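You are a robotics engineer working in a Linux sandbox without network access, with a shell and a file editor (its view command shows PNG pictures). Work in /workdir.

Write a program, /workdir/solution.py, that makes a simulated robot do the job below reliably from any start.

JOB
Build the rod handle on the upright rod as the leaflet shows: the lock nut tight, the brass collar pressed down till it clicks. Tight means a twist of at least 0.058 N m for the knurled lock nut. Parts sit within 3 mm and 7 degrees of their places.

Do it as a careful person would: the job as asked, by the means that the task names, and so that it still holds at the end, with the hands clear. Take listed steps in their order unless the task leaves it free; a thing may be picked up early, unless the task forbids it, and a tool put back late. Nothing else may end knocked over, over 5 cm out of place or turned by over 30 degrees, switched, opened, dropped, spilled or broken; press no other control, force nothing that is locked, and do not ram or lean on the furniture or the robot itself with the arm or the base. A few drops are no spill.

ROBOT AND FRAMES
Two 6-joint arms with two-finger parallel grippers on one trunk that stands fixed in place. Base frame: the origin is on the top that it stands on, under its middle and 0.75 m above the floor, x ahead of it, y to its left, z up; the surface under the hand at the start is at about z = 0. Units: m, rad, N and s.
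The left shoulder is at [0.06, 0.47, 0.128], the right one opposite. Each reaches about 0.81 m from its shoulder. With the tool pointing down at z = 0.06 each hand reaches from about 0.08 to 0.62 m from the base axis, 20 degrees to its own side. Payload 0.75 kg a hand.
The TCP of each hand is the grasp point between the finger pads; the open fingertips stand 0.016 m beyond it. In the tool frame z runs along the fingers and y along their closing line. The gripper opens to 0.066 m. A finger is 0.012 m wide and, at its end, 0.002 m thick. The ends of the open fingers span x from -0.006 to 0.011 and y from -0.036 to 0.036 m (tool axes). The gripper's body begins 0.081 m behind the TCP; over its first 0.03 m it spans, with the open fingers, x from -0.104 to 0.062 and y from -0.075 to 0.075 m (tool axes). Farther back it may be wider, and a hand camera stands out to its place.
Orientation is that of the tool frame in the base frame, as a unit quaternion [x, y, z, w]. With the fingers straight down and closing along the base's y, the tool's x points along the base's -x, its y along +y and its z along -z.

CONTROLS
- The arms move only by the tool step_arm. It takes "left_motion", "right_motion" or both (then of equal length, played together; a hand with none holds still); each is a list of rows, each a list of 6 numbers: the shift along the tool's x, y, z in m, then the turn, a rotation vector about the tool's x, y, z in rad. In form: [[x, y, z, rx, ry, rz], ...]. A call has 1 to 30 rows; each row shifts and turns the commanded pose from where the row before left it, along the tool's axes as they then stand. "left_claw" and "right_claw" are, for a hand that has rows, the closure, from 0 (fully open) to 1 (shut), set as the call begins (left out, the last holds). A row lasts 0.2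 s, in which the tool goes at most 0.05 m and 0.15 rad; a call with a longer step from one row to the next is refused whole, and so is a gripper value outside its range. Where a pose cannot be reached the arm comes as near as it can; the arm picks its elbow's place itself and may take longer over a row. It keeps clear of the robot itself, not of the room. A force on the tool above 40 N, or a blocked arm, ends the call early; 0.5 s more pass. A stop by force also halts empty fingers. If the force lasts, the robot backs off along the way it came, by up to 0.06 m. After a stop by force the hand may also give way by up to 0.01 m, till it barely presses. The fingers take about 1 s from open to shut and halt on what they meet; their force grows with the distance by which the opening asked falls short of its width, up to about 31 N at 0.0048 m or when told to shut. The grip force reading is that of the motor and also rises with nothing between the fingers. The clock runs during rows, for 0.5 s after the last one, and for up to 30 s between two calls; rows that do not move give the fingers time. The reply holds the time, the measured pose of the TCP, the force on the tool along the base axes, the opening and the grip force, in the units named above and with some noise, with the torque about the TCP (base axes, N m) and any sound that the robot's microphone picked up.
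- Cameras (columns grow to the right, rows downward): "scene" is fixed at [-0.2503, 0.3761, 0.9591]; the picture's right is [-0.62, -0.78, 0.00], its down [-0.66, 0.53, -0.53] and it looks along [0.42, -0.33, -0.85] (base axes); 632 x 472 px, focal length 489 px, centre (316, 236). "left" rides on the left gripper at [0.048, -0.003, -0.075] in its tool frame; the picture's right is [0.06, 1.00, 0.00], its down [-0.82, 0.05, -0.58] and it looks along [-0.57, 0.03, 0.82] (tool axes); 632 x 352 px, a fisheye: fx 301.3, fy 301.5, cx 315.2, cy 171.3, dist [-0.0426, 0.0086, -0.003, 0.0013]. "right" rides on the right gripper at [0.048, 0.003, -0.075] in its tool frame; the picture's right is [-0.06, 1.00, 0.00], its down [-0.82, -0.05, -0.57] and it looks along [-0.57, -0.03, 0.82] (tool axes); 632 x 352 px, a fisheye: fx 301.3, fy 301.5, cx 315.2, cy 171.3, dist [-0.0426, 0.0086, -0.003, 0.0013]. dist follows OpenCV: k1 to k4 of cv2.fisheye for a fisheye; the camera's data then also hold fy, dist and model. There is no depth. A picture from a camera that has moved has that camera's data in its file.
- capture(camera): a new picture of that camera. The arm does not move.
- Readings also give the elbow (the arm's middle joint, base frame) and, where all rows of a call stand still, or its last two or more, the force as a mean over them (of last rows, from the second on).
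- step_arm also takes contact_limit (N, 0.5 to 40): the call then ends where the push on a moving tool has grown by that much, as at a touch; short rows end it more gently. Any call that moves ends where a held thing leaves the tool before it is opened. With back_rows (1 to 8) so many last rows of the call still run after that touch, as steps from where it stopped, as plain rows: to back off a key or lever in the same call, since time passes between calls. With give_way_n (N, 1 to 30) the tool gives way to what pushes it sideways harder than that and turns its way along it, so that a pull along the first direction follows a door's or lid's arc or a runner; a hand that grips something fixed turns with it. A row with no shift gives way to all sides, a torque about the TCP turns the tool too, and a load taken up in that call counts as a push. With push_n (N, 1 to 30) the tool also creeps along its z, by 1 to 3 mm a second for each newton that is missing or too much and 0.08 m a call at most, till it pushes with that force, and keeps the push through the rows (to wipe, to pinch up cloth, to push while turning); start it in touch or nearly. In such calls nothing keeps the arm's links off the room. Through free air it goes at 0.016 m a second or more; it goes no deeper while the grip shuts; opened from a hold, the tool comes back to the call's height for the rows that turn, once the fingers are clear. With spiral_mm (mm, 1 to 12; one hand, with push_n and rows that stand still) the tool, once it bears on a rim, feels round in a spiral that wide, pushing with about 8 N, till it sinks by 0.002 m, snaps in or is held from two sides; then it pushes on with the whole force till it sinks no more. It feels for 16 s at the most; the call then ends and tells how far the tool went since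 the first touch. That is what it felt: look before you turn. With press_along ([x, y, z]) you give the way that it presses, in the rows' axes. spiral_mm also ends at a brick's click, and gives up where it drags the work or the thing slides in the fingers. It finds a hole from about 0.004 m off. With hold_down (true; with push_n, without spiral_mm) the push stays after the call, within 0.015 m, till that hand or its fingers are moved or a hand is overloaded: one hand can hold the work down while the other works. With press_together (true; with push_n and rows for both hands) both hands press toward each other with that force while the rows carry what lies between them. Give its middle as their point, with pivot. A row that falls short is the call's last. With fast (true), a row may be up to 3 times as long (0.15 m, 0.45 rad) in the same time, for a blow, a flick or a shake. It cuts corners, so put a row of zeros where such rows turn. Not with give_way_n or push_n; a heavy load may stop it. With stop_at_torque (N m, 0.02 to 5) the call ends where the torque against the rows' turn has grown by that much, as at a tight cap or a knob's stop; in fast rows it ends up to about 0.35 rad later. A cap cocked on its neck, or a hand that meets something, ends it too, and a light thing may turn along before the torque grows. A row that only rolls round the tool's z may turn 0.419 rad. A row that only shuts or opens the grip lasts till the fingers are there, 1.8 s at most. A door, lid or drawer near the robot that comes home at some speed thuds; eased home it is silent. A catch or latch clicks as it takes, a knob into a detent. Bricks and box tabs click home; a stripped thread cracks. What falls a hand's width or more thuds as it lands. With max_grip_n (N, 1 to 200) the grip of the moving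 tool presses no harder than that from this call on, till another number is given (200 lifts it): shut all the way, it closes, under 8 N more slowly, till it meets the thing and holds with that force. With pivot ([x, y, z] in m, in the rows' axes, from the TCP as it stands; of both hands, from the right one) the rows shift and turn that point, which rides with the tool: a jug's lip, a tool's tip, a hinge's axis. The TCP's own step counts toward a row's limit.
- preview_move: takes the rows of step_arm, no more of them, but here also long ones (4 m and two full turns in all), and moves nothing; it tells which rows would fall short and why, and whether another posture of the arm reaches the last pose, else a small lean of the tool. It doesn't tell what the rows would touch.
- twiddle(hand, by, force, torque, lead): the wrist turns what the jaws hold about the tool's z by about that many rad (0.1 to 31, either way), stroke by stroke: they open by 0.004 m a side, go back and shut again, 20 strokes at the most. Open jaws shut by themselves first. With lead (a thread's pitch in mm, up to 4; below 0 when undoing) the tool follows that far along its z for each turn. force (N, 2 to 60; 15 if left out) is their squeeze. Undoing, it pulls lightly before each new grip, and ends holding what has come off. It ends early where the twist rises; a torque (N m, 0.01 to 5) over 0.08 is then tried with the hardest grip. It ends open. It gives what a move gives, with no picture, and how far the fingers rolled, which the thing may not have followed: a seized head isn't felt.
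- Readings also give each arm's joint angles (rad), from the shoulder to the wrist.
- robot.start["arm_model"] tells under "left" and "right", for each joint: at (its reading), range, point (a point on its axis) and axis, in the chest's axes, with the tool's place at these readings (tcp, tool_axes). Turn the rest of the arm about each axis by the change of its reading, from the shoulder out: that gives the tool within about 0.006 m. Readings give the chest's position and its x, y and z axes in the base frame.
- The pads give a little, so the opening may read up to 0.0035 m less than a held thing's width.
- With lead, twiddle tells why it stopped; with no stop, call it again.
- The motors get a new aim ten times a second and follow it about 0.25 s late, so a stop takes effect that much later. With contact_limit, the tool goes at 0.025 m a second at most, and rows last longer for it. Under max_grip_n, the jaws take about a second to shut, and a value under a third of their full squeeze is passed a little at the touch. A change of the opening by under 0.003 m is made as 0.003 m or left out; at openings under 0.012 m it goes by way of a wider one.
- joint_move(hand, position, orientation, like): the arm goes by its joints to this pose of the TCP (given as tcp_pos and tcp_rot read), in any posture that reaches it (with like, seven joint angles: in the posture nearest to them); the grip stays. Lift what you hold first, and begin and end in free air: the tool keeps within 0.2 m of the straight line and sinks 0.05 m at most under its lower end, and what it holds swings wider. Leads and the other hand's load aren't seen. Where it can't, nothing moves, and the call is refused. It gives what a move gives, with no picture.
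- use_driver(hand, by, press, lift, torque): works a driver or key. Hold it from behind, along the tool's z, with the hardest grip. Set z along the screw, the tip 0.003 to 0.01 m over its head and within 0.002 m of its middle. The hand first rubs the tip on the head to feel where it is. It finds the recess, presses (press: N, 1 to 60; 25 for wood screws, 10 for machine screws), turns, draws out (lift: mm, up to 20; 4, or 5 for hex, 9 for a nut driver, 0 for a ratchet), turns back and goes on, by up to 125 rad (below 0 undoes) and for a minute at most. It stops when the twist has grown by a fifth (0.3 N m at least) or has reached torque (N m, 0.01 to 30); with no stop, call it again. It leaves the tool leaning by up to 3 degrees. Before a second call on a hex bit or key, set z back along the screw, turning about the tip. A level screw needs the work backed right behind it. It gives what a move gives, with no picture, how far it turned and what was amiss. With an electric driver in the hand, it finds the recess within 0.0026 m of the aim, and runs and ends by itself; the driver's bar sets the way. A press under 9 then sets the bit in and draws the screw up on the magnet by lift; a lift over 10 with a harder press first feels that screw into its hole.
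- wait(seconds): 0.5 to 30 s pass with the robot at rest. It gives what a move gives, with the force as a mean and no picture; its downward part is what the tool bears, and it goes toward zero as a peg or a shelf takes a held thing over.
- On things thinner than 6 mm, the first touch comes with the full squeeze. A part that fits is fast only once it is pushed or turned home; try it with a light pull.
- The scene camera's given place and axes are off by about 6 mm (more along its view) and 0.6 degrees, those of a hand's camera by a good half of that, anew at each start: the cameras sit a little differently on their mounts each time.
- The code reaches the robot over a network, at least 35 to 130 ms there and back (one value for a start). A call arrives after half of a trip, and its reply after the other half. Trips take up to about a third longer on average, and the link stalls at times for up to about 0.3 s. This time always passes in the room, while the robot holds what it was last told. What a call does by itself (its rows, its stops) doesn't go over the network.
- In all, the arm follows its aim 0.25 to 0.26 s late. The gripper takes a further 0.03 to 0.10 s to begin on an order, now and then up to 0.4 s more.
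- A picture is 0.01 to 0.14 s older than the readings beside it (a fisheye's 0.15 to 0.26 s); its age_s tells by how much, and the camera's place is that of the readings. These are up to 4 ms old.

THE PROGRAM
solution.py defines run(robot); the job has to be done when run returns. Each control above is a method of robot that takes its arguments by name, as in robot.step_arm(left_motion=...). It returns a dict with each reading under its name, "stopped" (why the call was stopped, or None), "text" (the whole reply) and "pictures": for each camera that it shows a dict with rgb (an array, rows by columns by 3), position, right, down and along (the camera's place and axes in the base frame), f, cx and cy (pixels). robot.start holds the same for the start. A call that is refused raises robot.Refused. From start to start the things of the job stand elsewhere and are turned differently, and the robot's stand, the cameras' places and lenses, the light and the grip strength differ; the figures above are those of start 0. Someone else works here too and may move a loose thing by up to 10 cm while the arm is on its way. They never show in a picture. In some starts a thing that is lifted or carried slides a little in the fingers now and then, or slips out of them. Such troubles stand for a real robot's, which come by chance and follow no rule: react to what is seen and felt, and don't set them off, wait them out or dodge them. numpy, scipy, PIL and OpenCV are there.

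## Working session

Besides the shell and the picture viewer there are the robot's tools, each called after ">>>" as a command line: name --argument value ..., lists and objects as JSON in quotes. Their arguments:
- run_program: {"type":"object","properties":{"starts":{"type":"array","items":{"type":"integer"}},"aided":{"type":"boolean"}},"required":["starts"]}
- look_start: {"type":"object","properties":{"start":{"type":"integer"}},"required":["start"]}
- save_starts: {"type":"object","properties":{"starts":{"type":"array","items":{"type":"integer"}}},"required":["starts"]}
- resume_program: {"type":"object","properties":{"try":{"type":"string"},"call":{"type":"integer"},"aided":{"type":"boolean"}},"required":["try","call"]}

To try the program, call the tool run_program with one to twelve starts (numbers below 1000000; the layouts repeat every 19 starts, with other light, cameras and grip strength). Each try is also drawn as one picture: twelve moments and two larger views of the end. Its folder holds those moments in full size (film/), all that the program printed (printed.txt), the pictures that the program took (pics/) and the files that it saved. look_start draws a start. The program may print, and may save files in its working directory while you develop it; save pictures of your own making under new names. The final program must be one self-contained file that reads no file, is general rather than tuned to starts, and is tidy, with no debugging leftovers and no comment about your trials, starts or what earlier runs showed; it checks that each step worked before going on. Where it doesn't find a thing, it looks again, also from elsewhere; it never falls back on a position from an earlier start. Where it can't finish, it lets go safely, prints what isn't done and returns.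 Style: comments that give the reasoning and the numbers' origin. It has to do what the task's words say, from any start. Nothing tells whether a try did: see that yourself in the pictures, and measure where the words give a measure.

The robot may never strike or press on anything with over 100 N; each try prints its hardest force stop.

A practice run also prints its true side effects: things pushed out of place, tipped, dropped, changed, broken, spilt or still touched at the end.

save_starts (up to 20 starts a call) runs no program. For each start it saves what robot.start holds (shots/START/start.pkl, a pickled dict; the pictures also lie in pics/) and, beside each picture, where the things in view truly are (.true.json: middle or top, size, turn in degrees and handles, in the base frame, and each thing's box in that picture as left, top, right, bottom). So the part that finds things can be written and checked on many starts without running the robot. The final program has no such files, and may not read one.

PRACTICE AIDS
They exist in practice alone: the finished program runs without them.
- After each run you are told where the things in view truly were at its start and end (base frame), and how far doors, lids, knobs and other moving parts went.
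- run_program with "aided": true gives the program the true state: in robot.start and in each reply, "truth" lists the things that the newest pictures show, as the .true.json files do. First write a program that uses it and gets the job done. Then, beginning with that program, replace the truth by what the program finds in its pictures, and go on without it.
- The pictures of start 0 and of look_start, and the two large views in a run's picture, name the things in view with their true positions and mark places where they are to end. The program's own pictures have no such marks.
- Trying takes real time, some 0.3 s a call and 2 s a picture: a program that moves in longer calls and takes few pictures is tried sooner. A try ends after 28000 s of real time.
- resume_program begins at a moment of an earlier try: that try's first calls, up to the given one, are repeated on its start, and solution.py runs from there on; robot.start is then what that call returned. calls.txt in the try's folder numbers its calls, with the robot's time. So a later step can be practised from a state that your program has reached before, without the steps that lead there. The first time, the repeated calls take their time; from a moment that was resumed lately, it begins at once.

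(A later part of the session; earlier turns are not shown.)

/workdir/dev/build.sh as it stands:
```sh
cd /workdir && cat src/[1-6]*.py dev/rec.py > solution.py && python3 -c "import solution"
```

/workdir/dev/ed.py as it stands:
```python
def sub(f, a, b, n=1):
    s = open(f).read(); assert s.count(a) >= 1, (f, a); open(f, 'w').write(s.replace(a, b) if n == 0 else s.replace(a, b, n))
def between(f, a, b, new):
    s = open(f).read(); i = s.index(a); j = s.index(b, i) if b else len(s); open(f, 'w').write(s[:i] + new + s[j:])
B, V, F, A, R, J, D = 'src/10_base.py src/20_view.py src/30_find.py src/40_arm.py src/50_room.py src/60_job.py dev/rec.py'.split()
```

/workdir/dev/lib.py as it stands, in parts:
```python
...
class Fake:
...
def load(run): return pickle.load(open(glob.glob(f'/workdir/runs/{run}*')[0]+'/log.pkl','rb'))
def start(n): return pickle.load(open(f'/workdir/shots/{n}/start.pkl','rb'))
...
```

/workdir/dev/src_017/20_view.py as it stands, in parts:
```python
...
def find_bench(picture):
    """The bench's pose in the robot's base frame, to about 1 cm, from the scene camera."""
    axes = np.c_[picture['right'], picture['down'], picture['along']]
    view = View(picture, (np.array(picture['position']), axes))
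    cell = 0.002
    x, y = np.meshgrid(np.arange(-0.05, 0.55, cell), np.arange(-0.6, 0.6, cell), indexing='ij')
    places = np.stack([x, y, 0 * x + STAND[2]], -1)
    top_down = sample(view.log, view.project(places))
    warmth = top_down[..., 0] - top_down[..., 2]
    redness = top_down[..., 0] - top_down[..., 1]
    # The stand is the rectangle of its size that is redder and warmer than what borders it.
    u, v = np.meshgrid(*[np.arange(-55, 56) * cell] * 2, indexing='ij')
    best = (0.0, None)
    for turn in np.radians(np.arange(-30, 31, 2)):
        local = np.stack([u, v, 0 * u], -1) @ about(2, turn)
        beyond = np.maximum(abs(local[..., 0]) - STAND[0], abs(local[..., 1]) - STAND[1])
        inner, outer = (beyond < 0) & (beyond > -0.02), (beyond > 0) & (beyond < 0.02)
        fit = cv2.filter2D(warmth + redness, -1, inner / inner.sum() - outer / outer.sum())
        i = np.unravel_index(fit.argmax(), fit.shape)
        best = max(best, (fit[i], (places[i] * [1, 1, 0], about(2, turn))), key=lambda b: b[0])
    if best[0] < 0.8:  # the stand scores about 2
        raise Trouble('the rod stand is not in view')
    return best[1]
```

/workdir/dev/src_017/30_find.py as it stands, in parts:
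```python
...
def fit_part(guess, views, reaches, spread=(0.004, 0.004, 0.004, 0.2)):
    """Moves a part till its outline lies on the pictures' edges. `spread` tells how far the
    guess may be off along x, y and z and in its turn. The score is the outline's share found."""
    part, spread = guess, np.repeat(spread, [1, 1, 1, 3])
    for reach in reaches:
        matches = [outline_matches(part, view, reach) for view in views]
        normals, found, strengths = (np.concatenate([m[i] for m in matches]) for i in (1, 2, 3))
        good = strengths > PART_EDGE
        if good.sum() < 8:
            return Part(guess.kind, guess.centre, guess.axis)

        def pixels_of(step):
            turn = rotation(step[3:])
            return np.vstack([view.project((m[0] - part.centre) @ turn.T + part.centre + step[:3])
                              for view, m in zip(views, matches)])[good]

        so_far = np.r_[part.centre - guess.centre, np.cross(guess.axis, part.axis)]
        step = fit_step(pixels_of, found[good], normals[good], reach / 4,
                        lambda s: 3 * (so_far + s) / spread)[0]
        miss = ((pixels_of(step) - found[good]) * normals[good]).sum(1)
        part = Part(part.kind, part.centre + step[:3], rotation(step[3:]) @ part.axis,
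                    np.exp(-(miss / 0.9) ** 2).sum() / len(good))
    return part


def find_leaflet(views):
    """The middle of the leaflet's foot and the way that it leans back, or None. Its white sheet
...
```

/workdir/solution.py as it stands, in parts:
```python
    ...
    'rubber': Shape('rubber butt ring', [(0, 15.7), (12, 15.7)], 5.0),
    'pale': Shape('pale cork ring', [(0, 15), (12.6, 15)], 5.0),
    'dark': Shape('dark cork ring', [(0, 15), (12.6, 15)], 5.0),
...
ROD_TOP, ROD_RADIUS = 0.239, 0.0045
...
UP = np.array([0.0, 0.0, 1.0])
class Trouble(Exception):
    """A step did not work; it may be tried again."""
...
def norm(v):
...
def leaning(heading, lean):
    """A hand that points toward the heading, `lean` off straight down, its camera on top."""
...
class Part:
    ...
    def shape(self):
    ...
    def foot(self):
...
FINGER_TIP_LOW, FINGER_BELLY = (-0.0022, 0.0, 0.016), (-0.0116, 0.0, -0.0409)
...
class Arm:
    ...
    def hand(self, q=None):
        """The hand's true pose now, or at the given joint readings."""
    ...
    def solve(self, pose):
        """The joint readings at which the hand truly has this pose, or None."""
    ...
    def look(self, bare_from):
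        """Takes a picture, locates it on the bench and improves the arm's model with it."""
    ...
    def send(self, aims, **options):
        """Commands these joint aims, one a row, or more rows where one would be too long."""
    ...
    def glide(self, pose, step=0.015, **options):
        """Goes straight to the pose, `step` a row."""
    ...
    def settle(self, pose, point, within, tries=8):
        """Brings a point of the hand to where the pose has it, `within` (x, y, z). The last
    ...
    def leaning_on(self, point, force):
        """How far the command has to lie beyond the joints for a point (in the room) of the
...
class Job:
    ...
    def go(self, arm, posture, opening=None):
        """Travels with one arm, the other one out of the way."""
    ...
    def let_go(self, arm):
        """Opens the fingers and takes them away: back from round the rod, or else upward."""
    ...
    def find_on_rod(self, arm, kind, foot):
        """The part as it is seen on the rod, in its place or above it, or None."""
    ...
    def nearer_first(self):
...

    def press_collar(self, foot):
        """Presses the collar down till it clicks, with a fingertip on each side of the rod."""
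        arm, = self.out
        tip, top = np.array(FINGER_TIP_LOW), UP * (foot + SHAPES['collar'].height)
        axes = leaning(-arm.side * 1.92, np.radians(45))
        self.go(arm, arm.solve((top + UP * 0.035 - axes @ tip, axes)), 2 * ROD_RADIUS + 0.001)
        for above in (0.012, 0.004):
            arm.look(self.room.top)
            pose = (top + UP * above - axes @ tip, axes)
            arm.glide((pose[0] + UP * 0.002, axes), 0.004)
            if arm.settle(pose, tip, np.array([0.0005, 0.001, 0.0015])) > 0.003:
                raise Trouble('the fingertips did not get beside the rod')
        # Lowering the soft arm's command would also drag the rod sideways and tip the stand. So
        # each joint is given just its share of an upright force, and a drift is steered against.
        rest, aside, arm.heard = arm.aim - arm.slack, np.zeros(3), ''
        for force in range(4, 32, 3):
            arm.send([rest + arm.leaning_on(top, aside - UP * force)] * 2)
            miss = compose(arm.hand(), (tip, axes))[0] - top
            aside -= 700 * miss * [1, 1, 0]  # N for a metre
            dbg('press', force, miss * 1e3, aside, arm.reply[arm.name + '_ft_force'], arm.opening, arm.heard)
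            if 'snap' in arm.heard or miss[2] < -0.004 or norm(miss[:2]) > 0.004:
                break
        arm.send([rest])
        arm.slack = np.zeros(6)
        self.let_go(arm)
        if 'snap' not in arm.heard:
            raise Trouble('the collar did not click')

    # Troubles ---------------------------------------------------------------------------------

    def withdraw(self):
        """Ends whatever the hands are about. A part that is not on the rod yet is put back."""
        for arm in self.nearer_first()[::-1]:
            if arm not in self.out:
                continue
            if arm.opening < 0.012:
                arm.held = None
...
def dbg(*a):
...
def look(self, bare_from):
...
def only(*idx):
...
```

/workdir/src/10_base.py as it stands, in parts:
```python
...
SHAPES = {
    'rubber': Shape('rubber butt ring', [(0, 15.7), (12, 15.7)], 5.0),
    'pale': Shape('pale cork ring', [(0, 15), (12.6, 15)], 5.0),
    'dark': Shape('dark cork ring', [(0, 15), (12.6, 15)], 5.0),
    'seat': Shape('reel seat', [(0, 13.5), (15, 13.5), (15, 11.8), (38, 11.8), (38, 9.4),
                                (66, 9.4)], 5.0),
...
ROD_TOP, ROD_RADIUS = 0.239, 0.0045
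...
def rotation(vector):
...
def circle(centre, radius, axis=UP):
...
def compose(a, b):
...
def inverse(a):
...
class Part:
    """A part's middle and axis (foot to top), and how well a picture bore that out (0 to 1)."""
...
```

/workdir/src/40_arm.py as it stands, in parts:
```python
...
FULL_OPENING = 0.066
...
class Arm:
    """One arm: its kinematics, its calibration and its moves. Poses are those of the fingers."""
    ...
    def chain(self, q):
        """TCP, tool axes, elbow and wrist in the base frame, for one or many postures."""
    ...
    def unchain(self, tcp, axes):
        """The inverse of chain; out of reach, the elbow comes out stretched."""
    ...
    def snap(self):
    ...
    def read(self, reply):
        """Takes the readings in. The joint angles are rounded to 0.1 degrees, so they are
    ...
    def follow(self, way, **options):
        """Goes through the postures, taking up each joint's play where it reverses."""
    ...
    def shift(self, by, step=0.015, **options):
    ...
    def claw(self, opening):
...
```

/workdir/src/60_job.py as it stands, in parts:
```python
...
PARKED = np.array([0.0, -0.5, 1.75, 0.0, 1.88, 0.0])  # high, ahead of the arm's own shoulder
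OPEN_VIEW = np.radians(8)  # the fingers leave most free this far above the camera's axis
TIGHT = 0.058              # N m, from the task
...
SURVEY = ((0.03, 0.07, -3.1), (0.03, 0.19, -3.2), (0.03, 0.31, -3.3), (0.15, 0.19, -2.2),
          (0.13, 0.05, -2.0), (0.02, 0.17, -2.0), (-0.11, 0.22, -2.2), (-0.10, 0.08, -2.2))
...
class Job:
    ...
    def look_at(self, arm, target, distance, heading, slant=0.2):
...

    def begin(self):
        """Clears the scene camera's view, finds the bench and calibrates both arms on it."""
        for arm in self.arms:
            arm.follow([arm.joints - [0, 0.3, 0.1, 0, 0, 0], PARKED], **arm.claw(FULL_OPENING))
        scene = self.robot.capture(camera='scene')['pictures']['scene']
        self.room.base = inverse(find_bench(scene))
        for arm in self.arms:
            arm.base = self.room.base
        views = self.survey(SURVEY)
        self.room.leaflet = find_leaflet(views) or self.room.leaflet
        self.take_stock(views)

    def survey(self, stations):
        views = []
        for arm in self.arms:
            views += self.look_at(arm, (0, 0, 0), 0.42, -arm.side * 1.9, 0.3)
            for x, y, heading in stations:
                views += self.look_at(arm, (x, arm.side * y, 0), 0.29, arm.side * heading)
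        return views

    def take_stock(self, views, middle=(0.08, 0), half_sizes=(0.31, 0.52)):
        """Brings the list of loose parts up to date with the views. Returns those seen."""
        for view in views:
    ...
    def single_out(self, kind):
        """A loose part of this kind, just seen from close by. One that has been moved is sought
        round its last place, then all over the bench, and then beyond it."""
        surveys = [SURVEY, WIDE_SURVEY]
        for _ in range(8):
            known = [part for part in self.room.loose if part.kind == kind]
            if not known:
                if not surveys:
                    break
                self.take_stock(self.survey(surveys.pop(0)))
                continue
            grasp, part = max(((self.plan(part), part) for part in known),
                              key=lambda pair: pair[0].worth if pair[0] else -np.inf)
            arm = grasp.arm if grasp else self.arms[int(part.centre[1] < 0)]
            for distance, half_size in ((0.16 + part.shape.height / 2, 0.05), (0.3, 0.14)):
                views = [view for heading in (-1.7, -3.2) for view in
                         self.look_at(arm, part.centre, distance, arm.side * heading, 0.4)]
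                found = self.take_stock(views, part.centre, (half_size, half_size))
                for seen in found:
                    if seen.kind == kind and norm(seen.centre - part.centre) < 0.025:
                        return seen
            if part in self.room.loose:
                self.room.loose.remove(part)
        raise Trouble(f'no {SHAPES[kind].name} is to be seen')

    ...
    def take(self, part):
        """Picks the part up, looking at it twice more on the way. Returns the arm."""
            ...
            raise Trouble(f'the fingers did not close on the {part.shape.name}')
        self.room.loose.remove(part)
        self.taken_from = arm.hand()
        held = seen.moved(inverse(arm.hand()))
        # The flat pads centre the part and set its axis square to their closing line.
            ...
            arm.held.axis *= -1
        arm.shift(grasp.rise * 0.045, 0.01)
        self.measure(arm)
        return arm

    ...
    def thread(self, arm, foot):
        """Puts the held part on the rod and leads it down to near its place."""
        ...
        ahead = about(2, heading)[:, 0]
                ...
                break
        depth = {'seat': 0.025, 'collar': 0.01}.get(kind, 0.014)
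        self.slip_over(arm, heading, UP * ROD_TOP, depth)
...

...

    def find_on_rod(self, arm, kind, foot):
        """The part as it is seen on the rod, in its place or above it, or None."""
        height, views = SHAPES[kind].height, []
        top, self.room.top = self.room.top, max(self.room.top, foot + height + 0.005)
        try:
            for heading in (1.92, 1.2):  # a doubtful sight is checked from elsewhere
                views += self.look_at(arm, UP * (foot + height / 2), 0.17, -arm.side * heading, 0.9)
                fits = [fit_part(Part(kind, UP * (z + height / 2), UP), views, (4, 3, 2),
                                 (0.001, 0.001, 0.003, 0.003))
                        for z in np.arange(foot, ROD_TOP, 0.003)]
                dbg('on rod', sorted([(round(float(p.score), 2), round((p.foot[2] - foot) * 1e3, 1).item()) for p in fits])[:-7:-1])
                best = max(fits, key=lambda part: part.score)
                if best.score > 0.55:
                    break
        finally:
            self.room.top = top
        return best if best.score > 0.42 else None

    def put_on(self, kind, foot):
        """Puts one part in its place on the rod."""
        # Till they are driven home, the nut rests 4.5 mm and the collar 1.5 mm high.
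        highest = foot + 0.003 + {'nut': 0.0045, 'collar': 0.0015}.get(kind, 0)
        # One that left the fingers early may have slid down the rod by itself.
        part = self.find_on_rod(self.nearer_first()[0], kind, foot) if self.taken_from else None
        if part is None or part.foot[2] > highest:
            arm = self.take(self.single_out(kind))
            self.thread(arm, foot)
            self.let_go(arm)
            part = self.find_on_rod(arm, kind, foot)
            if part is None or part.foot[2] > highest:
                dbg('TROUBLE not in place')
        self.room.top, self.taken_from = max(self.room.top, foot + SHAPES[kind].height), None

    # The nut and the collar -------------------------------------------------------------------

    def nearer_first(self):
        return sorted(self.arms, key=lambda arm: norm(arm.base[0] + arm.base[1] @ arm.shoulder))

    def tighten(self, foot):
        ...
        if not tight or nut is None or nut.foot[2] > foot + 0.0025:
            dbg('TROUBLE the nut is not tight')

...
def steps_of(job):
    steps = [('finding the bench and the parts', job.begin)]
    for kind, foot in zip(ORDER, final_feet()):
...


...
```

View /workdir/v/a.png

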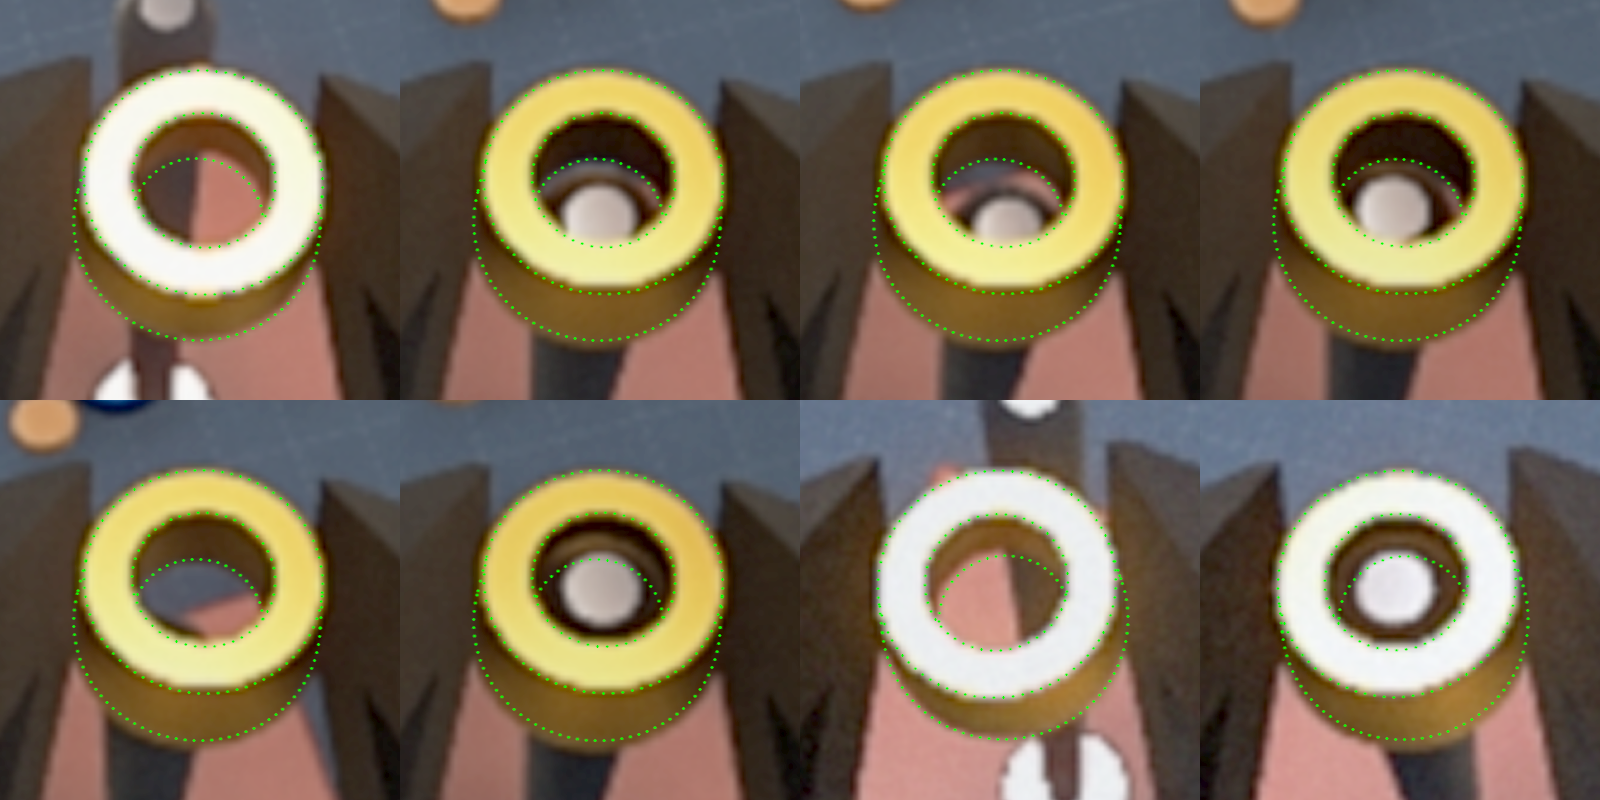

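```bash
cd /workdir && cat > dev/d5.py <<'EOF'
exec(open('/workdir/dev/lib.py').read())
def track(run,h):
    L=[e for e in load(run) if e['call']=='step_arm' and h+'_motion' in e['kw']]
    arm=Arm(Fake(start(0)),h,(np.zeros(3),np.eye(3))); T=None; out=[]
    for e in L:
        arm.read(e['r'])
        if T is None or e['r']['stopped'] or 'out of reach' in e['r']['text']: T=arm.chain(arm.joints)[:2]
        else:
            for r in e['kw'][h+'_motion']: T=compose(T,(np.array(r[:3]),rotation(r[3:])))
        out.append((e['n'],arm.unchain(*T),arm.joints,len(e['kw'][h+'_motion'])))
    return [np.array(c) for c in zip(*out)]
if __name__=='__main__':
  for run in sys.argv[1:]:
    for h in ('left','right'):
        n,a,q,k=track(run,h); lag=a-q; dq=np.diff(q,axis=0); s=''
        for j in range(6):
            v=[(lag[i+1,j]-lag[i,j])*np.sign(dq[i,j])/2*1e3 for i in range(1,len(dq)) if dq[i,j]*dq[i-1,j]<0 and min(abs(dq[i,j]),abs(dq[i-1,j]))>1.2e-3 and abs(dq[i]).max()<0.06]
            s+=' %5.1f±%3.1f(%2d)'%(np.median(v),np.median(abs(v-np.median(v)))*1.5,len(v)) if v else ' '*14
        print(run,h[0],s)
EOF
python3 dev/d5.py 017_start9 017_start11 017_start19 017_start31 020_start42 020_start43 020_start50; python3 - <<'EOF'
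__name__='x'
exec(open('/workdir/dev/d5.py').read())
n,a,q,k=track('020_start42','left')
for i in range(1,len(n)):
    if 82<=n[i]<=122: print(n[i],k[i],((a[i]-a[i-1])*1e3).round(1)[:5],((q[i]-q[i-1])*1e3).round(1)[:5],((a[i]-q[i])*1e3).round(1)[:5])
EOF
```

```text
017_start9 l    2.1±0.9(45)  14.0±4.4(19)   7.1±2.3(22)   0.8±2.6(58)   1.0±2.6(38)   0.2±2.3(45)
017_start9 r    1.8±0.8(23)  15.4±1.5( 5)   7.1±0.8(13)   0.8±2.1(21)   1.1±3.9(10)  -0.8±1.1(17)
017_start11 l    1.6±0.9(37)  14.7±3.3(13)   7.7±2.7(24)   1.4±2.0(49)   0.2±3.6(23)  -0.1±1.3(27)
017_start11 r    2.0±1.0(14)   9.3±11.9( 2)   4.2±2.8(22)   1.1±3.1(22)   1.2±2.6(22)  -0.3±2.7(18)
017_start19 l    2.2±0.8(19)  13.2±4.3(11)   7.4±2.5(19)   1.8±1.2(22)   1.5±2.1(10)   1.6±3.8(11)
017_start19 r                                                                                     
017_start31 l    2.6±0.7(16)  18.4±2.0( 6)   8.0±1.2( 8)   1.3±1.9(20)   2.3±2.3(12)  -0.3±2.0(18)
017_start31 r    2.8±0.4( 7)  18.9±2.2( 2)   8.4±2.2( 7)   1.9±2.6(16)   4.1±3.2(15)   1.3±3.9(13)
020_start42 l    2.0±0.4( 8)  22.1±0.1( 3)   8.1±2.9(11)   1.9±1.2(14)   3.7±2.2( 8)   0.6±2.0(12)
020_start42 r                                                                                     
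020_start43 l                                                                                     
020_start43 r    1.1±1.7( 4)  16.7±0.4( 2)   5.7±1.1( 5)   2.7±2.2( 7)   1.5±2.6( 7)  -2.0±0.9( 6)
020_start50 l                                                                                     
020_start50 r    2.1±0.8( 5)  15.8±0.0( 1)   4.8±3.5( 2)   0.0±4.0( 5)   1.2±0.0( 1)   1.2±0.4( 5)
82 2 [ 22.1  65.9 -23.3  -0.5 -24.2] [ 22.4  21.8 -15.6  -3.9 -35. ] [ -6.1  12.2 -38.2  14.2  12.4]
85 4 [  39.7   90.7 -105.4  -33.3    7.9] [  37.8   96.9 -109.4  -24.3    4. ] [ -4.3   6.  -34.3   5.2  16.2]
86 1 [-6.1 -0.  20.9 -0.5  2. ] [ 0.5  2.4 -1.4 -8.9  2.7] [-10.9   3.5 -12.   13.6  15.6]
87 1 [-3.   0.  -0.1  3.1  2.4] [-2.3  0.2  3.8  0.1 -0. ] [-11.6   3.4 -15.8  16.7  18. ]
88 1 [ -1.4 -25.3 -17.2   4.6  -0.2] [-3.5 -0.3 -2.1  9.2  6.9] [ -9.5 -21.6 -30.9  12.1  11. ]
89 1 [  5.8  -8.2  44.9  12.  -30. ] [  1.1  -2.2  23.6   9.8 -26.2] [ -4.9 -27.5  -9.6  14.3   7.1]
90 1 [  0.2  -4.7  16.7   5.1 -15. ] [  0.7  -6.9  14.9   4.3 -12.2] [ -5.3 -25.4  -7.7  15.1   4.3]
91 1 [-0.1 29.1  4.6 -7.6 -4.7] [ 0.  -0.3  2.3  0.6 -3.6] [-5.4  4.1 -5.4  6.9  3.2]
92 1 [-6.5  2.1  3.3 -1.2 -2.1] [-0.9 -0.4  2.4  2.5 -1.2] [-11.    6.5  -4.4   3.2   2.3]
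95 1 [  0.5 -18.3 -69.5  -8.3  51.8] [  1.6  -0.3 -37.3 -24.6  33.2] [-12.  -11.5 -36.6  19.5  20.9]
96 1 [ 0.2 30.6 -9.8 -5.8 13.8] [ -2.2   7.8 -10.4  -1.6  13.5] [ -9.6  11.3 -36.1  15.3  21.2]
99 1 [ -4.9 -34.1  33.3  20.8 -19.2] [ -1.9   3.5  17.   16.9 -10.5] [-12.7 -26.3 -19.8  19.2  12.5]
100 1 [ -0.   -4.3 -18.6   5.3   9.5] [-1.7 -0.1 -5.7  7.3  4.3] [-11.  -30.5 -32.6  17.3  17.7]
101 1 [-0.  -3.  -3.6 -4.5 -0. ] [ -0.7  -1.  -12.4  -0.3   8.6] [-10.3 -32.4 -23.8  13.    9.1]
102 1 [ 0.   6.3 -0.1  2.4  3.4] [-1.6  0.4 -2.8  0.3 -0.6] [ -8.6 -26.5 -21.2  15.1  13.2]
103 1 [  8.3  -9.7  31.3  -9.1 -21.1] [  4.   -1.3  21.3  -5.3 -12.3] [ -4.3 -34.9 -11.2  11.4   4.3]
104 1 [  1.8 -10.5  28.9  12.6 -30.4] [  2.3  -5.9  24.3   7.3 -28.1] [ -4.9 -39.5  -6.6  16.6   1.9]
105 1 [ -0.1  -3.7  13.9   3.3 -11.1] [ -0.3  -8.5  16.8   7.1 -15.2] [ -4.6 -34.7  -9.5  12.9   6. ]
106 1 [  0.4  29.5 -19.8  -8.2   9.2] [ 1.4 -0.8  1.  -7.3 -1.9] [ -5.6  -4.4 -30.3  11.9  17. ]
107 1 [-7.   5.1 -1.8  8.7  4.7] [-1.5 -0.  -0.8  5.2  1.6] [-11.2   0.7 -31.3  15.5  20.1]
110 1 [ -3.3 -10.8 -52.5  -7.3  48.8] [ -4.8  -0.8 -49.7  -3.5  54.4] [ -9.7  -9.2 -34.1  11.7  14.6]
111 1 [ 0.  -0.7 21.1 11.5 -9.5] [-0.6  0.9  4.   9.  -3.5] [ -9.  -10.8 -16.9  14.2   8.6]
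114 1 [  5.3  36.1 -21.7 -23.5 -10.2] [  1.8  18.9  -9.3 -22.8  -7.1] [ -5.5   6.5 -29.4  13.4   5.5]
115 1 [ -0.1 -19.9   0.3   6.7  15.8] [ 1.1  1.1 -2.4  2.9  6.1] [ -6.7 -14.6 -26.6  17.2  15.3]
116 1 [-7.2 -2.8 -0.1 -6.8  4.5] [-4.   0.2 -0.8  1.8  2.7] [ -9.9 -17.6 -25.9   8.6  17.1]
117 1 [ 0.   7.2 -0.1  2.8 -2.6] [-0.5 -0.1 -0.3  0.5  0. ] [ -9.4 -10.3 -25.8  10.9  14.4]
118 1 [  6.8 -12.9  39.2  12.4 -37.6] [  0.4  -2.   17.1  10.6 -22.8] [ -3.  -21.2  -3.6  12.7  -0.4]
119 1 [  3.3  -5.6  15.3  -6.6 -11.2] [  1.  -10.8  22.4   7.  -24.6] [ -0.7 -16.  -10.7  -0.9  12.9]
120 1 [  2.6  30.2 -20.6 -12.2  13.6] [  4.1  -0.8  -3.  -16.1  -0. ] [ -2.2  14.9 -28.3   3.   26.6]
121 1 [-7.2  6.  -4.5  8.1 13.7] [ 1.   8.9 -7.1  2.4 21.8] [-10.4  12.1 -25.8   8.7  18.4]
122 1 [ -1.2 -36.3  43.6   7.  -24.2] [  0.2  -1.7  17.    1.4 -10.1] [-11.9 -22.6   0.8  14.3   4.4]
```

```bash
cd /workdir && python3 - <<'EOF'
exec(open('dev/ed.py').read())
sub(B, "(12.6, 15)", "(12.7, 15)", 0)
between(J, "    def press_collar(", "    # Troubles ---", '''    def press_collar(self, foot):
        """Presses the collar down till it clicks, with a fingertip on each side of the rod."""
        arm = self.nearer_first()[0]
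        collar = self.find_on_rod(arm, 'collar', foot)
        if collar is None:
            raise Trouble('the collar is not to be seen on the rod')
        tip, top = np.array(FINGER_TIP_LOW), UP * (collar.foot[2] + collar.shape.height)
        axes = leaning(-arm.side * 1.92, np.radians(45))
        self.go(arm, arm.solve((top + UP * 0.035 - axes @ tip, axes)), 2 * ROD_RADIUS + 0.0015)
        for above in (0.012, 0.003):
            arm.look(self.room.top)
            pose = (top + UP * above - axes @ tip, axes)
            arm.glide((pose[0] + UP * 0.002, axes), 0.004)
            if arm.settle(pose, tip, np.array([0.0007, 0.0012, 0.002])) > 0.004:
                raise Trouble('the fingertips did not get beside the rod')
        # Lowering the soft arm's command would also drag the rod sideways and tip the stand, so
        # each joint is given just its share of an upright force. Push fits take 24 N at most.
        rest, arm.heard = arm.aim - arm.slack, ''
        for force in range(4, 32, 3):
            arm.send([rest + arm.leaning_on(top, -UP * force)] * 2)
            miss = compose(arm.hand(), (tip, axes))[0] - top
            dbg('press', force, miss * 1e3, arm.reply[arm.name + '_ft_force'], arm.opening, arm.heard)
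            if 'snap' in arm.heard or miss[2] < -0.005 or norm(miss[:2]) > 0.004:
                break
        arm.send([rest])
        arm.slack = np.zeros(6)
        self.let_go(arm)
        if 'snap' not in arm.heard:
            raise Trouble('the collar did not click')

''')
EOF
sh dev/build.sh; cat >> solution.py <<'EOF'
_so = Job.slip_over
Job.slip_over = lambda j, arm, h, m, d: _so(j, arm, h, m + [0.0004, 0.0006, 0], 0.0045)
only(0,-2,-1)
EOF
```

```text
(no output)
```

>>> run_program --starts '[19,42,50,43]' --aided true

```text
start 19: the program ran to its end; ended at 182 s after 122 calls; force stops 0; side effects: none; picture: runs/021_start19/film.png
truly, at the start (base frame, m): rubber butt ring middle [0.204, 0.209, 0.016], turned -93.0 degrees; pale cork ring middle [0.196, 0.264, 0.016], turned -17.0 degrees; pale cork ring middle [0.265, 0.243, 0.016], turned -12.0 degrees; dark cork ring middle [0.077, 0.219, 0.016], turned 7.0 degrees; pale cork ring middle [0.308, -0.031, 0.014], turned -124.0 degrees; dark cork ring middle [0.023, 0.284, 0.006], turned 138.0 degrees; reel seat middle [0.334, -0.203, 0.021], turned -90.0 degrees; sliding hood middle [0.116, -0.209, 0.017], turned 39.0 degrees; dark cork ring middle [0.281, 0.124, 0.016], turned 39.0 degrees; pale cork ring middle [0.019, 0.198, 0.006], turned -40.0 degrees; cork nose cone middle [0.311, -0.093, 0.016], turned 156.0 degrees; knurled lock nut middle [0.057, -0.151, 0.012], turned 176.0 degrees; brass collar middle [0.035, -0.202, 0.005], turned 33.0 degrees; rod stand middle [0.183, 0.0, 0.125], turned -90.0 degrees; rod work board middle [0.183, 0.0, 0.008], turned -90.0 degrees; leaflet middle [0.461, -0.266, 0.133], turned -86.0 degrees
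truly, at the end (base frame, m): rubber butt ring middle [0.204, 0.209, 0.016], turned -93.0 degrees; pale cork ring middle [0.196, 0.264, 0.016], turned -17.0 degrees; pale cork ring middle [0.265, 0.243, 0.016], turned -12.0 degrees; dark cork ring middle [0.077, 0.219, 0.016], turned 7.0 degrees; pale cork ring middle [0.308, -0.031, 0.014], turned -124.0 degrees; dark cork ring middle [0.023, 0.284, 0.006], turned 138.0 degrees; reel seat middle [0.334, -0.202, 0.021], turned -90.0 degrees; sliding hood middle [0.116, -0.209, 0.017], turned 39.0 degrees; dark cork ring middle [0.281, 0.124, 0.016], turned 39.0 degrees; pale cork ring middle [0.019, 0.198, 0.006], turned -40.0 degrees; cork nose cone middle [0.311, -0.093, 0.016], turned 156.0 degrees; knurled lock nut middle [0.057, -0.151, 0.012], turned 176.0 degrees; brass collar middle [0.183, 0.0, 0.228], turned -178.0 degrees; leaflet middle [0.461, -0.266, 0.133], turned -86.0 degrees; paint box middle [0.449, -0.69, 0.008], turned -175.0 degrees
The handle is built.

start 42: the program ran to its end; ended at 187 s after 124 calls; force stops 0; side effects: none; picture: runs/021_start42/film.png
truly, at the start (base frame, m): rubber butt ring middle [0.098, 0.135, 0.016], turned -134.0 degrees; pale cork ring middle [0.076, 0.033, 0.016], turned -172.0 degrees; pale cork ring middle [0.223, 0.139, 0.016], turned 20.0 degrees; dark cork ring middle [0.163, 0.095, 0.016], turned -90.0 degrees; pale cork ring middle [0.308, 0.165, 0.014], turned -119.0 degrees; dark cork ring middle [0.02, 0.133, 0.006], turned 2.0 degrees; reel seat middle [0.289, -0.178, 0.043], turned 136.0 degrees; sliding hood middle [0.179, -0.367, 0.017], turned -34.0 degrees; dark cork ring middle [0.258, 0.063, 0.016],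 turned 6.0 degrees; pale cork ring middle [0.205, 0.029, 0.016], turned -171.0 degrees; cork nose cone middle [0.234, -0.206, 0.02], turned 8.0 degrees; knurled lock nut middle [0.14, -0.245, 0.016], turned -115.0 degrees; brass collar middle [0.148, 0.014, 0.015], turned 71.0 degrees; rod stand middle [0.183, -0.1, 0.125], turned -90.0 degrees; leaflet middle [0.43, -0.349, 0.133], turned -89.0 degrees; rod work board middle [0.183, -0.1, 0.008], turned -90.0 degrees
truly, at the end (base frame, m): rubber butt ring middle [0.098, 0.135, 0.016], turned -134.0 degrees; pale cork ring middle [0.076, 0.033, 0.016], turned -172.0 degrees; pale cork ring middle [0.223, 0.139, 0.016], turned 19.0 degrees; dark cork ring middle [0.163, 0.095, 0.016], turned -90.0 degrees; pale cork ring middle [0.308, 0.165, 0.014], turned -119.0 degrees; dark cork ring middle [0.02, 0.133, 0.006], turned 2.0 degrees; reel seat middle [0.289, -0.178, 0.043], turned 136.0 degrees; sliding hood middle [0.179, -0.367, 0.017], turned -34.0 degrees; dark cork ring middle [0.258, 0.063, 0.016], turned 6.0 degrees; pale cork ring middle [0.205, 0.029, 0.016], turned -171.0 degrees; cork nose cone middle [0.234, -0.206, 0.02], turned 8.0 degrees; knurled lock nut middle [0.14, -0.245, 0.016], turned -115.0 degrees; brass collar middle [0.183, -0.1, 0.228], turned 128.0 degrees; leaflet middle [0.43, -0.349, 0.133], turned -89.0 degrees
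The handle is built.

start 50: the program ran to its end; ended at 170 s after 121 calls; force stops 0; side effects: none; picture: runs/021_start50/film.png
truly, at the start (base frame, m): rubber butt ring middle [0.148, 0.217, 0.016], turned -75.0 degrees; pale cork ring middle [0.029, 0.103, 0.006], turned 129.0 degrees; pale cork ring middle [0.271, 0.182, 0.016], turned 84.0 degrees; dark cork ring middle [0.098, 0.332, 0.016], turned -33.0 degrees; pale cork ring middle [0.33, 0.359, 0.006], turned 158.0 degrees; dark cork ring middle [0.018, 0.324, 0.006], turned -150.0 degrees; reel seat middle [0.368, -0.016, 0.012], turned 69.0 degrees; sliding hood middle [0.018, -0.128, 0.007], turned 89.0 degrees; dark cork ring middle [0.31, 0.272, 0.013], turned -163.0 degrees; pale cork ring middle [0.141, 0.27, 0.016], turned -23.0 degrees; cork nose cone middle [0.311, 0.089, 0.017], turned -162.0 degrees; knurled lock nut middle [0.157, -0.113, 0.016], turned 17.0 degrees; brass collar middle [0.143, -0.211, 0.015], turned -112.0 degrees; paint box middle [0.449, -0.64, 0.008], turned -175.0 degrees; art brush middle [0.634, -0.638, 0.126], turned 140.0 degrees; art brush middle [0.644, -0.632, 0.126], turned 108.0 degrees
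truly, at the end (base frame, m): rubber butt ring middle [0.148, 0.217, 0.016], turned -75.0 degrees; pale cork ring middle [0.029, 0.103, 0.006], turned 129.0 degrees; pale cork ring middle [0.271, 0.182, 0.016], turned 84.0 degrees; dark cork ring middle [0.098, 0.332, 0.016], turned -33.0 degrees; pale cork ring middle [0.33, 0.359, 0.006], turned 158.0 degrees; dark cork ring middle [0.018, 0.324, 0.006], turned -150.0 degrees; reel seat middle [0.368, -0.016, 0.012], turned 69.0 degrees; sliding hood middle [0.018, -0.128, 0.007], turned 89.0 degrees; dark cork ring middle [0.31, 0.272, 0.013], turned -163.0 degrees; pale cork ring middle [0.141, 0.27, 0.016], turned -23.0 degrees; cork nose cone middle [0.311, 0.089, 0.017], turned -162.0 degrees; knurled lock nut middle [0.157, -0.113, 0.016], turned 17.0 degrees; brass collar middle [0.183, 0.05, 0.228], turned 161.0 degrees; paint box middle [0.449, -0.64, 0.008], turned -175.0 degrees; leaflet middle [0.509, -0.197, 0.133], turned -93.0 degrees
The handle is built.

start 43: the program ran to its end; ended at 169 s after 117 calls; force stops 0; side effects: none; picture: runs/021_start43/film.png
truly, at the start (base frame, m): rubber butt ring middle [0.189, 0.22, 0.016], turned -126.0 degrees; pale cork ring middle [0.119, 0.092, 0.016], turned -108.0 degrees; pale cork ring middle [0.342, 0.103, 0.006], turned -121.0 degrees; dark cork ring middle [0.086, 0.276, 0.006], turned -19.0 degrees; pale cork ring middle [0.31, 0.254, 0.006], turned -153.0 degrees; dark cork ring middle [0.034, 0.167, 0.006], turned -135.0 degrees; reel seat middle [0.297, -0.194, 0.043], turned 83.0 degrees; sliding hood middle [0.053, -0.235, 0.013], turned -54.0 degrees; dark cork ring middle [0.247, 0.078, 0.016],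 turned -12.0 degrees; pale cork ring middle [0.144, 0.15, 0.016], turned -17.0 degrees; cork nose cone middle [0.225, -0.151, 0.02], turned 162.0 degrees; knurled lock nut middle [0.168, -0.238, 0.016], turned 150.0 degrees; brass collar middle [0.1, -0.323, 0.015], turned -133.0 degrees; rod stand middle [0.183, -0.05, 0.125], turned -90.0 degrees; rod work board middle [0.183, -0.05, 0.008], turned -90.0 degrees; leaflet middle [0.511, -0.306, 0.133], turned -97.0 degrees
truly, at the end (base frame, m): rubber butt ring middle [0.189, 0.22, 0.016], turned -126.0 degrees; pale cork ring middle [0.119, 0.092, 0.016], turned -108.0 degrees; pale cork ring middle [0.342, 0.103, 0.006], turned -121.0 degrees; dark cork ring middle [0.086, 0.276, 0.006], turned -19.0 degrees; pale cork ring middle [0.31, 0.254, 0.006], turned -153.0 degrees; dark cork ring middle [0.034, 0.167, 0.006], turned -135.0 degrees; reel seat middle [0.297, -0.194, 0.043], turned 83.0 degrees; sliding hood middle [0.053, -0.235, 0.013], turned -54.0 degrees; dark cork ring middle [0.247, 0.078, 0.016], turned -12.0 degrees; pale cork ring middle [0.144, 0.15, 0.016], turned -17.0 degrees; cork nose cone middle [0.225, -0.151, 0.02], turned 162.0 degrees; knurled lock nut middle [0.168, -0.238, 0.016], turned 150.0 degrees; brass collar middle [0.183, -0.05, 0.228], turned 123.0 degrees; leaflet middle [0.511, -0.306, 0.133], turned -97.0 degrees; paint box middle [0.449, -0.74, 0.008], turned -175.0 degrees
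The handle is built.
```

```bash
cd /workdir; for s in 19 42 50 43; do echo == $s; grep "press\|Trouble:\|STACK\|measure\|>>\|MOVED" runs/021_start$s/debug.txt | sed 's/np.float64//g; s/array//g; s/  */ /g' | cut -c1-170 | tail -n +4; done
```

```text
== 19
[93 141s 230r] measure moved 0.0 lean 45 op 15.8 collar [ 0.2 0.3 239.9] tilt 0.4 score 0.84 err [ 0.2 0.3 -0.1] true tilt 1 yaw -177.0
[98 148s 239r] STACK collar ((2.1), (0.71)) [('collar', ([ 0., 0., 229.]), 0, [0.224, 0.233])]
[102 157s 248r] STACK collar ((1.5), (0.72)) [('collar', ([ 0., 0., 229.]), 0, [0.224, 0.233])]
[113 168s 267r] press 4 [-0.653 0.0052 1.1573] [5.4, -9.0, 14.4] 0.0108 
[114 169s 271r] press 7 [-0.6548 0.1116 1.0733] [1.3, -3.2, 13.9] 0.0108 
[115 170s 274r] press 10 [-0.6796 0.2166 0.8073] [4.3, -4.2, 17.8] 0.0108 
[116 171s 278r] press 13 [-0.7849 0.2224 0.8021] [1.3, -1.2, 17.6] 0.0108 
[117 172s 280r] >> step_arm ['heard: snap']
[117 172s 280r] press 16 [-0.8046 0.6287 -0.1179] [1.4, -4.3, 20.1] 0.0108 heard: snap
== 42
[95 145s 240r] measure moved 0.2 lean 45 op 15.8 collar [ -0.4 0.1 237.7] tilt 0.7 score 0.83 err [-0.4 0.1 -0.3] true tilt 1 yaw 128.0
[100 152s 250r] STACK collar ((1.7), (0.77)) [('collar', ([ 0., 0., 229.]), 0, [0.224, 0.233])]
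[104 162s 261r] STACK collar ((1.3), (0.71)) [('collar', ([ 0., 0., 229.]), 0, [0.224, 0.233])]
[116 174s 278r] press 4 [ 0.2862 -0.2252 1.2184] [-0.3, 0.6, 10.7] 0.0104 
[117 175s 281r] press 7 [0.1629 0.0316 0.9311] [0.8, 1.9, 15.4] 0.0104 
[118 176s 283r] press 10 [ 0.1369 -0.0856 0.7197] [4.0, 3.6, 20.2] 0.0104 
[119 177s 286r] >> step_arm ['heard: snap']
[119 177s 286r] press 13 [ 0.2 -0.6513 -0.1518] [-3.9, -0.4, 13.2] 0.0105 heard: snap
== 50
[90 126s 218r] measure moved 0.3 lean 45 op 16.1 collar [ -0.1 1.3 239.8] tilt 0.3 score 0.71 err [-0.1 0.3 -0.2] true tilt 4 yaw 163.0
[95 134s 229r] STACK collar ((1.6), (0.76)) [('collar', ([ 0., 0., 229.]), 0, [0.224, 0.233])]
[99 144s 240r] STACK collar ((1.4), (0.76)) [('collar', ([ 0., 0., 229.]), 0, [0.224, 0.233])]
[113 157s 258r] press 4 [ 0.1216 -0.7995 0.8039] [4.8, -6.5, 17.7] 0.0108 
[114 158s 261r] press 7 [ 0.1578 -0.7507 0.6472] [4.6, -7.8, 19.5] 0.0108 
[115 159s 264r] press 10 [-0.3102 -0.4167 0.4223] [0.7, -2.1, 17.5] 0.0108 
[116 160s 266r] >> step_arm ['heard: snap']
[116 160s 266r] press 13 [-0.7791 -0.1859 -0.3106] [1.4, -3.3, 19.8] 0.0108 heard: snap
== 43
[87 132s 219r] measure moved 0.1 lean 45 op 16.0 collar [ 0.4 0.8 239.9] tilt 0.2 score 0.80 err [ 0.4 0.8 -0.1] true tilt 1 yaw 130.0
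[92 139s 228r] STACK collar ((1.8), (0.68)) [('collar', ([ 0., 0., 229.]), 0, [0.224, 0.233])]
[95 141s 232r] STACK collar ((1.7), (0.68)) [('collar', ([ 0., 0., 229.]), 0, [0.224, 0.233])]
[107 153s 249r] press 4 [-0.0017 0.804 1.0612] [3.7, 1.9, 12.3] 0.0105 
[108 154s 251r] press 7 [-0.0296 0.7223 1.0312] [-1.8, -0.2, 11.1] 0.0105 
[109 155s 255r] press 10 [0.072 0.7122 0.9172] [3.9, 5.9, 19.4] 0.0105 
[110 156s 258r] press 13 [0.0662 0.7012 0.8205] [2.6, 6.4, 20.5] 0.0105 
[111 158s 262r] press 16 [-0.037 0.7847 0.6145] [1.8, 2.3, 22.3] 0.0105 
[112 158s 265r] >> step_arm ['heard: snap']
[112 158s 265r] press 19 [ 0.0573 0.7774 -0.1221] [-3.5, -1.2, 17.1] 0.0105 heard: snap
```

```bash
cd /workdir && python3 - <<'EOF'
exec(open('dev/ed.py').read())
sub(J, "{'seat': 0.025, 'collar': 0.01}", "{'seat': 0.025, 'collar': 0.006}")
sub(J, "        depth = {'seat'", "        # The close-fitting collar would only cant in the fingers; let go, it slides on by itself.\n        depth = {'seat'")
between(J, "    def begin(self):", "    def survey(", '''    def begin(self):
        """Raises the arms out of the scene camera's view and finds the bench in its picture, or
        else in that of a hand's camera."""
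        for arm in self.arms:
            arm.follow([arm.joints - [0, 0.3, 0.1, 0, 0, 0], PARKED], **arm.claw(FULL_OPENING))
        bench = find_bench(self.robot.capture(camera='scene')['pictures']['scene'])
        for arm in self.arms:
            if bench is None:
                arm.follow([LOOKOUT])
                bench = find_bench(arm.snap())
                arm.follow([PARKED])
        if bench is None:
            raise Trouble('the rod stand is not to be seen')
        self.room.base = self.arms[0].base = self.arms[1].base = inverse(bench)

    def look_round(self):
        """Finds the leaflet and the parts. The same pictures calibrate both arms."""
        views = self.survey(SURVEY)
        self.room.leaflet = find_leaflet(views) or self.room.leaflet
        self.take_stock(views)

''')
sub(J, "OPEN_VIEW = ", "LOOKOUT = np.array([1.0, -0.3, 1.5, 0.0, 1.2, 0.0])   # as high, facing the middle of the table\nOPEN_VIEW = ")
sub(V, """    if best[0] < 0.8:  # the stand scores about 2
        raise Trouble('the rod stand is not in view')
    return best[1]""", """    return best[1] if best[0] > 0.8 else None  # the stand scores about 2""")
sub(V, "to about 1 cm, from the scene camera.", "to about 1 cm, or None.")
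between(J, "    def find_on_rod(", "    # The nut and the collar ---", '''    def find_on_rod(self, arm, kind, foot):
        """The part as it is seen from the side on the rod, in its place or above it, or None."""
        shape, top, views = SHAPES[kind], self.room.top, []
        # With its wide bore, the hood or the nut may also lie off centre on the seat's end.
        feet = np.r_[np.outer(np.arange(foot, ROD_TOP, 0.003), UP),
                     circle(UP * max(top, foot), 0.7 * (shape.bore - ROD_RADIUS))[::3]]
        middles = feet + UP * shape.height / 2
        self.room.top = max(top, foot + shape.height + 0.005)
        try:
            for heading in (1.92, 1.2):  # a doubtful sight is checked from elsewhere
                views += self.look_at(arm, middles[0], 0.17, -arm.side * heading, 0.9)
                fits = [fit_part(Part(kind, middle, UP), views, (4, 3, 2), (0.002, 0.002, 0.003, 0.01))
                        for middle in middles]
                dbg('on rod', sorted({(round(float(p.score), 2), round((p.foot[2] - foot) * 1e3)) for p in fits})[:-9:-1])
                best = max(fits, key=lambda part: part.score)
                if best.score > 0.55:
                    break
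        finally:
            self.room.top = top
        return best if best.score > 0.42 else None

    def put_on(self, kind, foot):
        """Puts one part in its place on the rod. One that stays too high is put on anew."""
        # Till they are driven home, the nut rests 4.5 mm and the collar 1.5 mm high.
        highest = foot + 0.003 + {'nut': 0.0045, 'collar': 0.0015}.get(kind, 0)
        # One that left the fingers early may have slid down the rod by itself.
        part = self.find_on_rod(self.nearer_first()[0], kind, foot) if self.taken_from else None
        if part is None or part.foot[2] > highest:
            arm = self.take(part or self.single_out(kind))
            self.thread(arm, foot)
            self.let_go(arm)
            part = self.find_on_rod(arm, kind, foot)
            if part is None or part.foot[2] > highest:
                raise Trouble(f'the {SHAPES[kind].name} is not in its place')
        self.room.top, self.taken_from = max(self.room.top, foot + SHAPES[kind].height), None

''')
sub(J, "        self.room.loose.remove(part)\n        self.taken_from", "        self.room.loose = [other for other in self.room.loose if other is not part]\n        self.taken_from")
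sub(J, "        arm.shift(grasp.rise * 0.045, 0.01)\n", """        on_rod = norm(part.centre[:2]) < 0.01
        arm.shift(UP * (ROD_TOP + 0.03 - part.foot[2]) if on_rod else grasp.rise * 0.045, 0.01)
""")
sub(J, "            dbg('TROUBLE the nut is not tight')", "            raise Trouble('the nut is not tight')")
sub(J, "[('finding the bench and the parts', job.begin)]", "[('finding the rod', job.begin), ('finding the parts', job.look_round)]")
sub(F, """    part, spread = guess, np.repeat(spread, [1, 1, 1, 3])
    for reach in reaches:""", """    part, spread = guess, np.repeat(spread, [1, 1, 1, 3])
    for reach in reaches if views else ():""")
EOF
sh dev/build.sh
```

```text
(no output)
```

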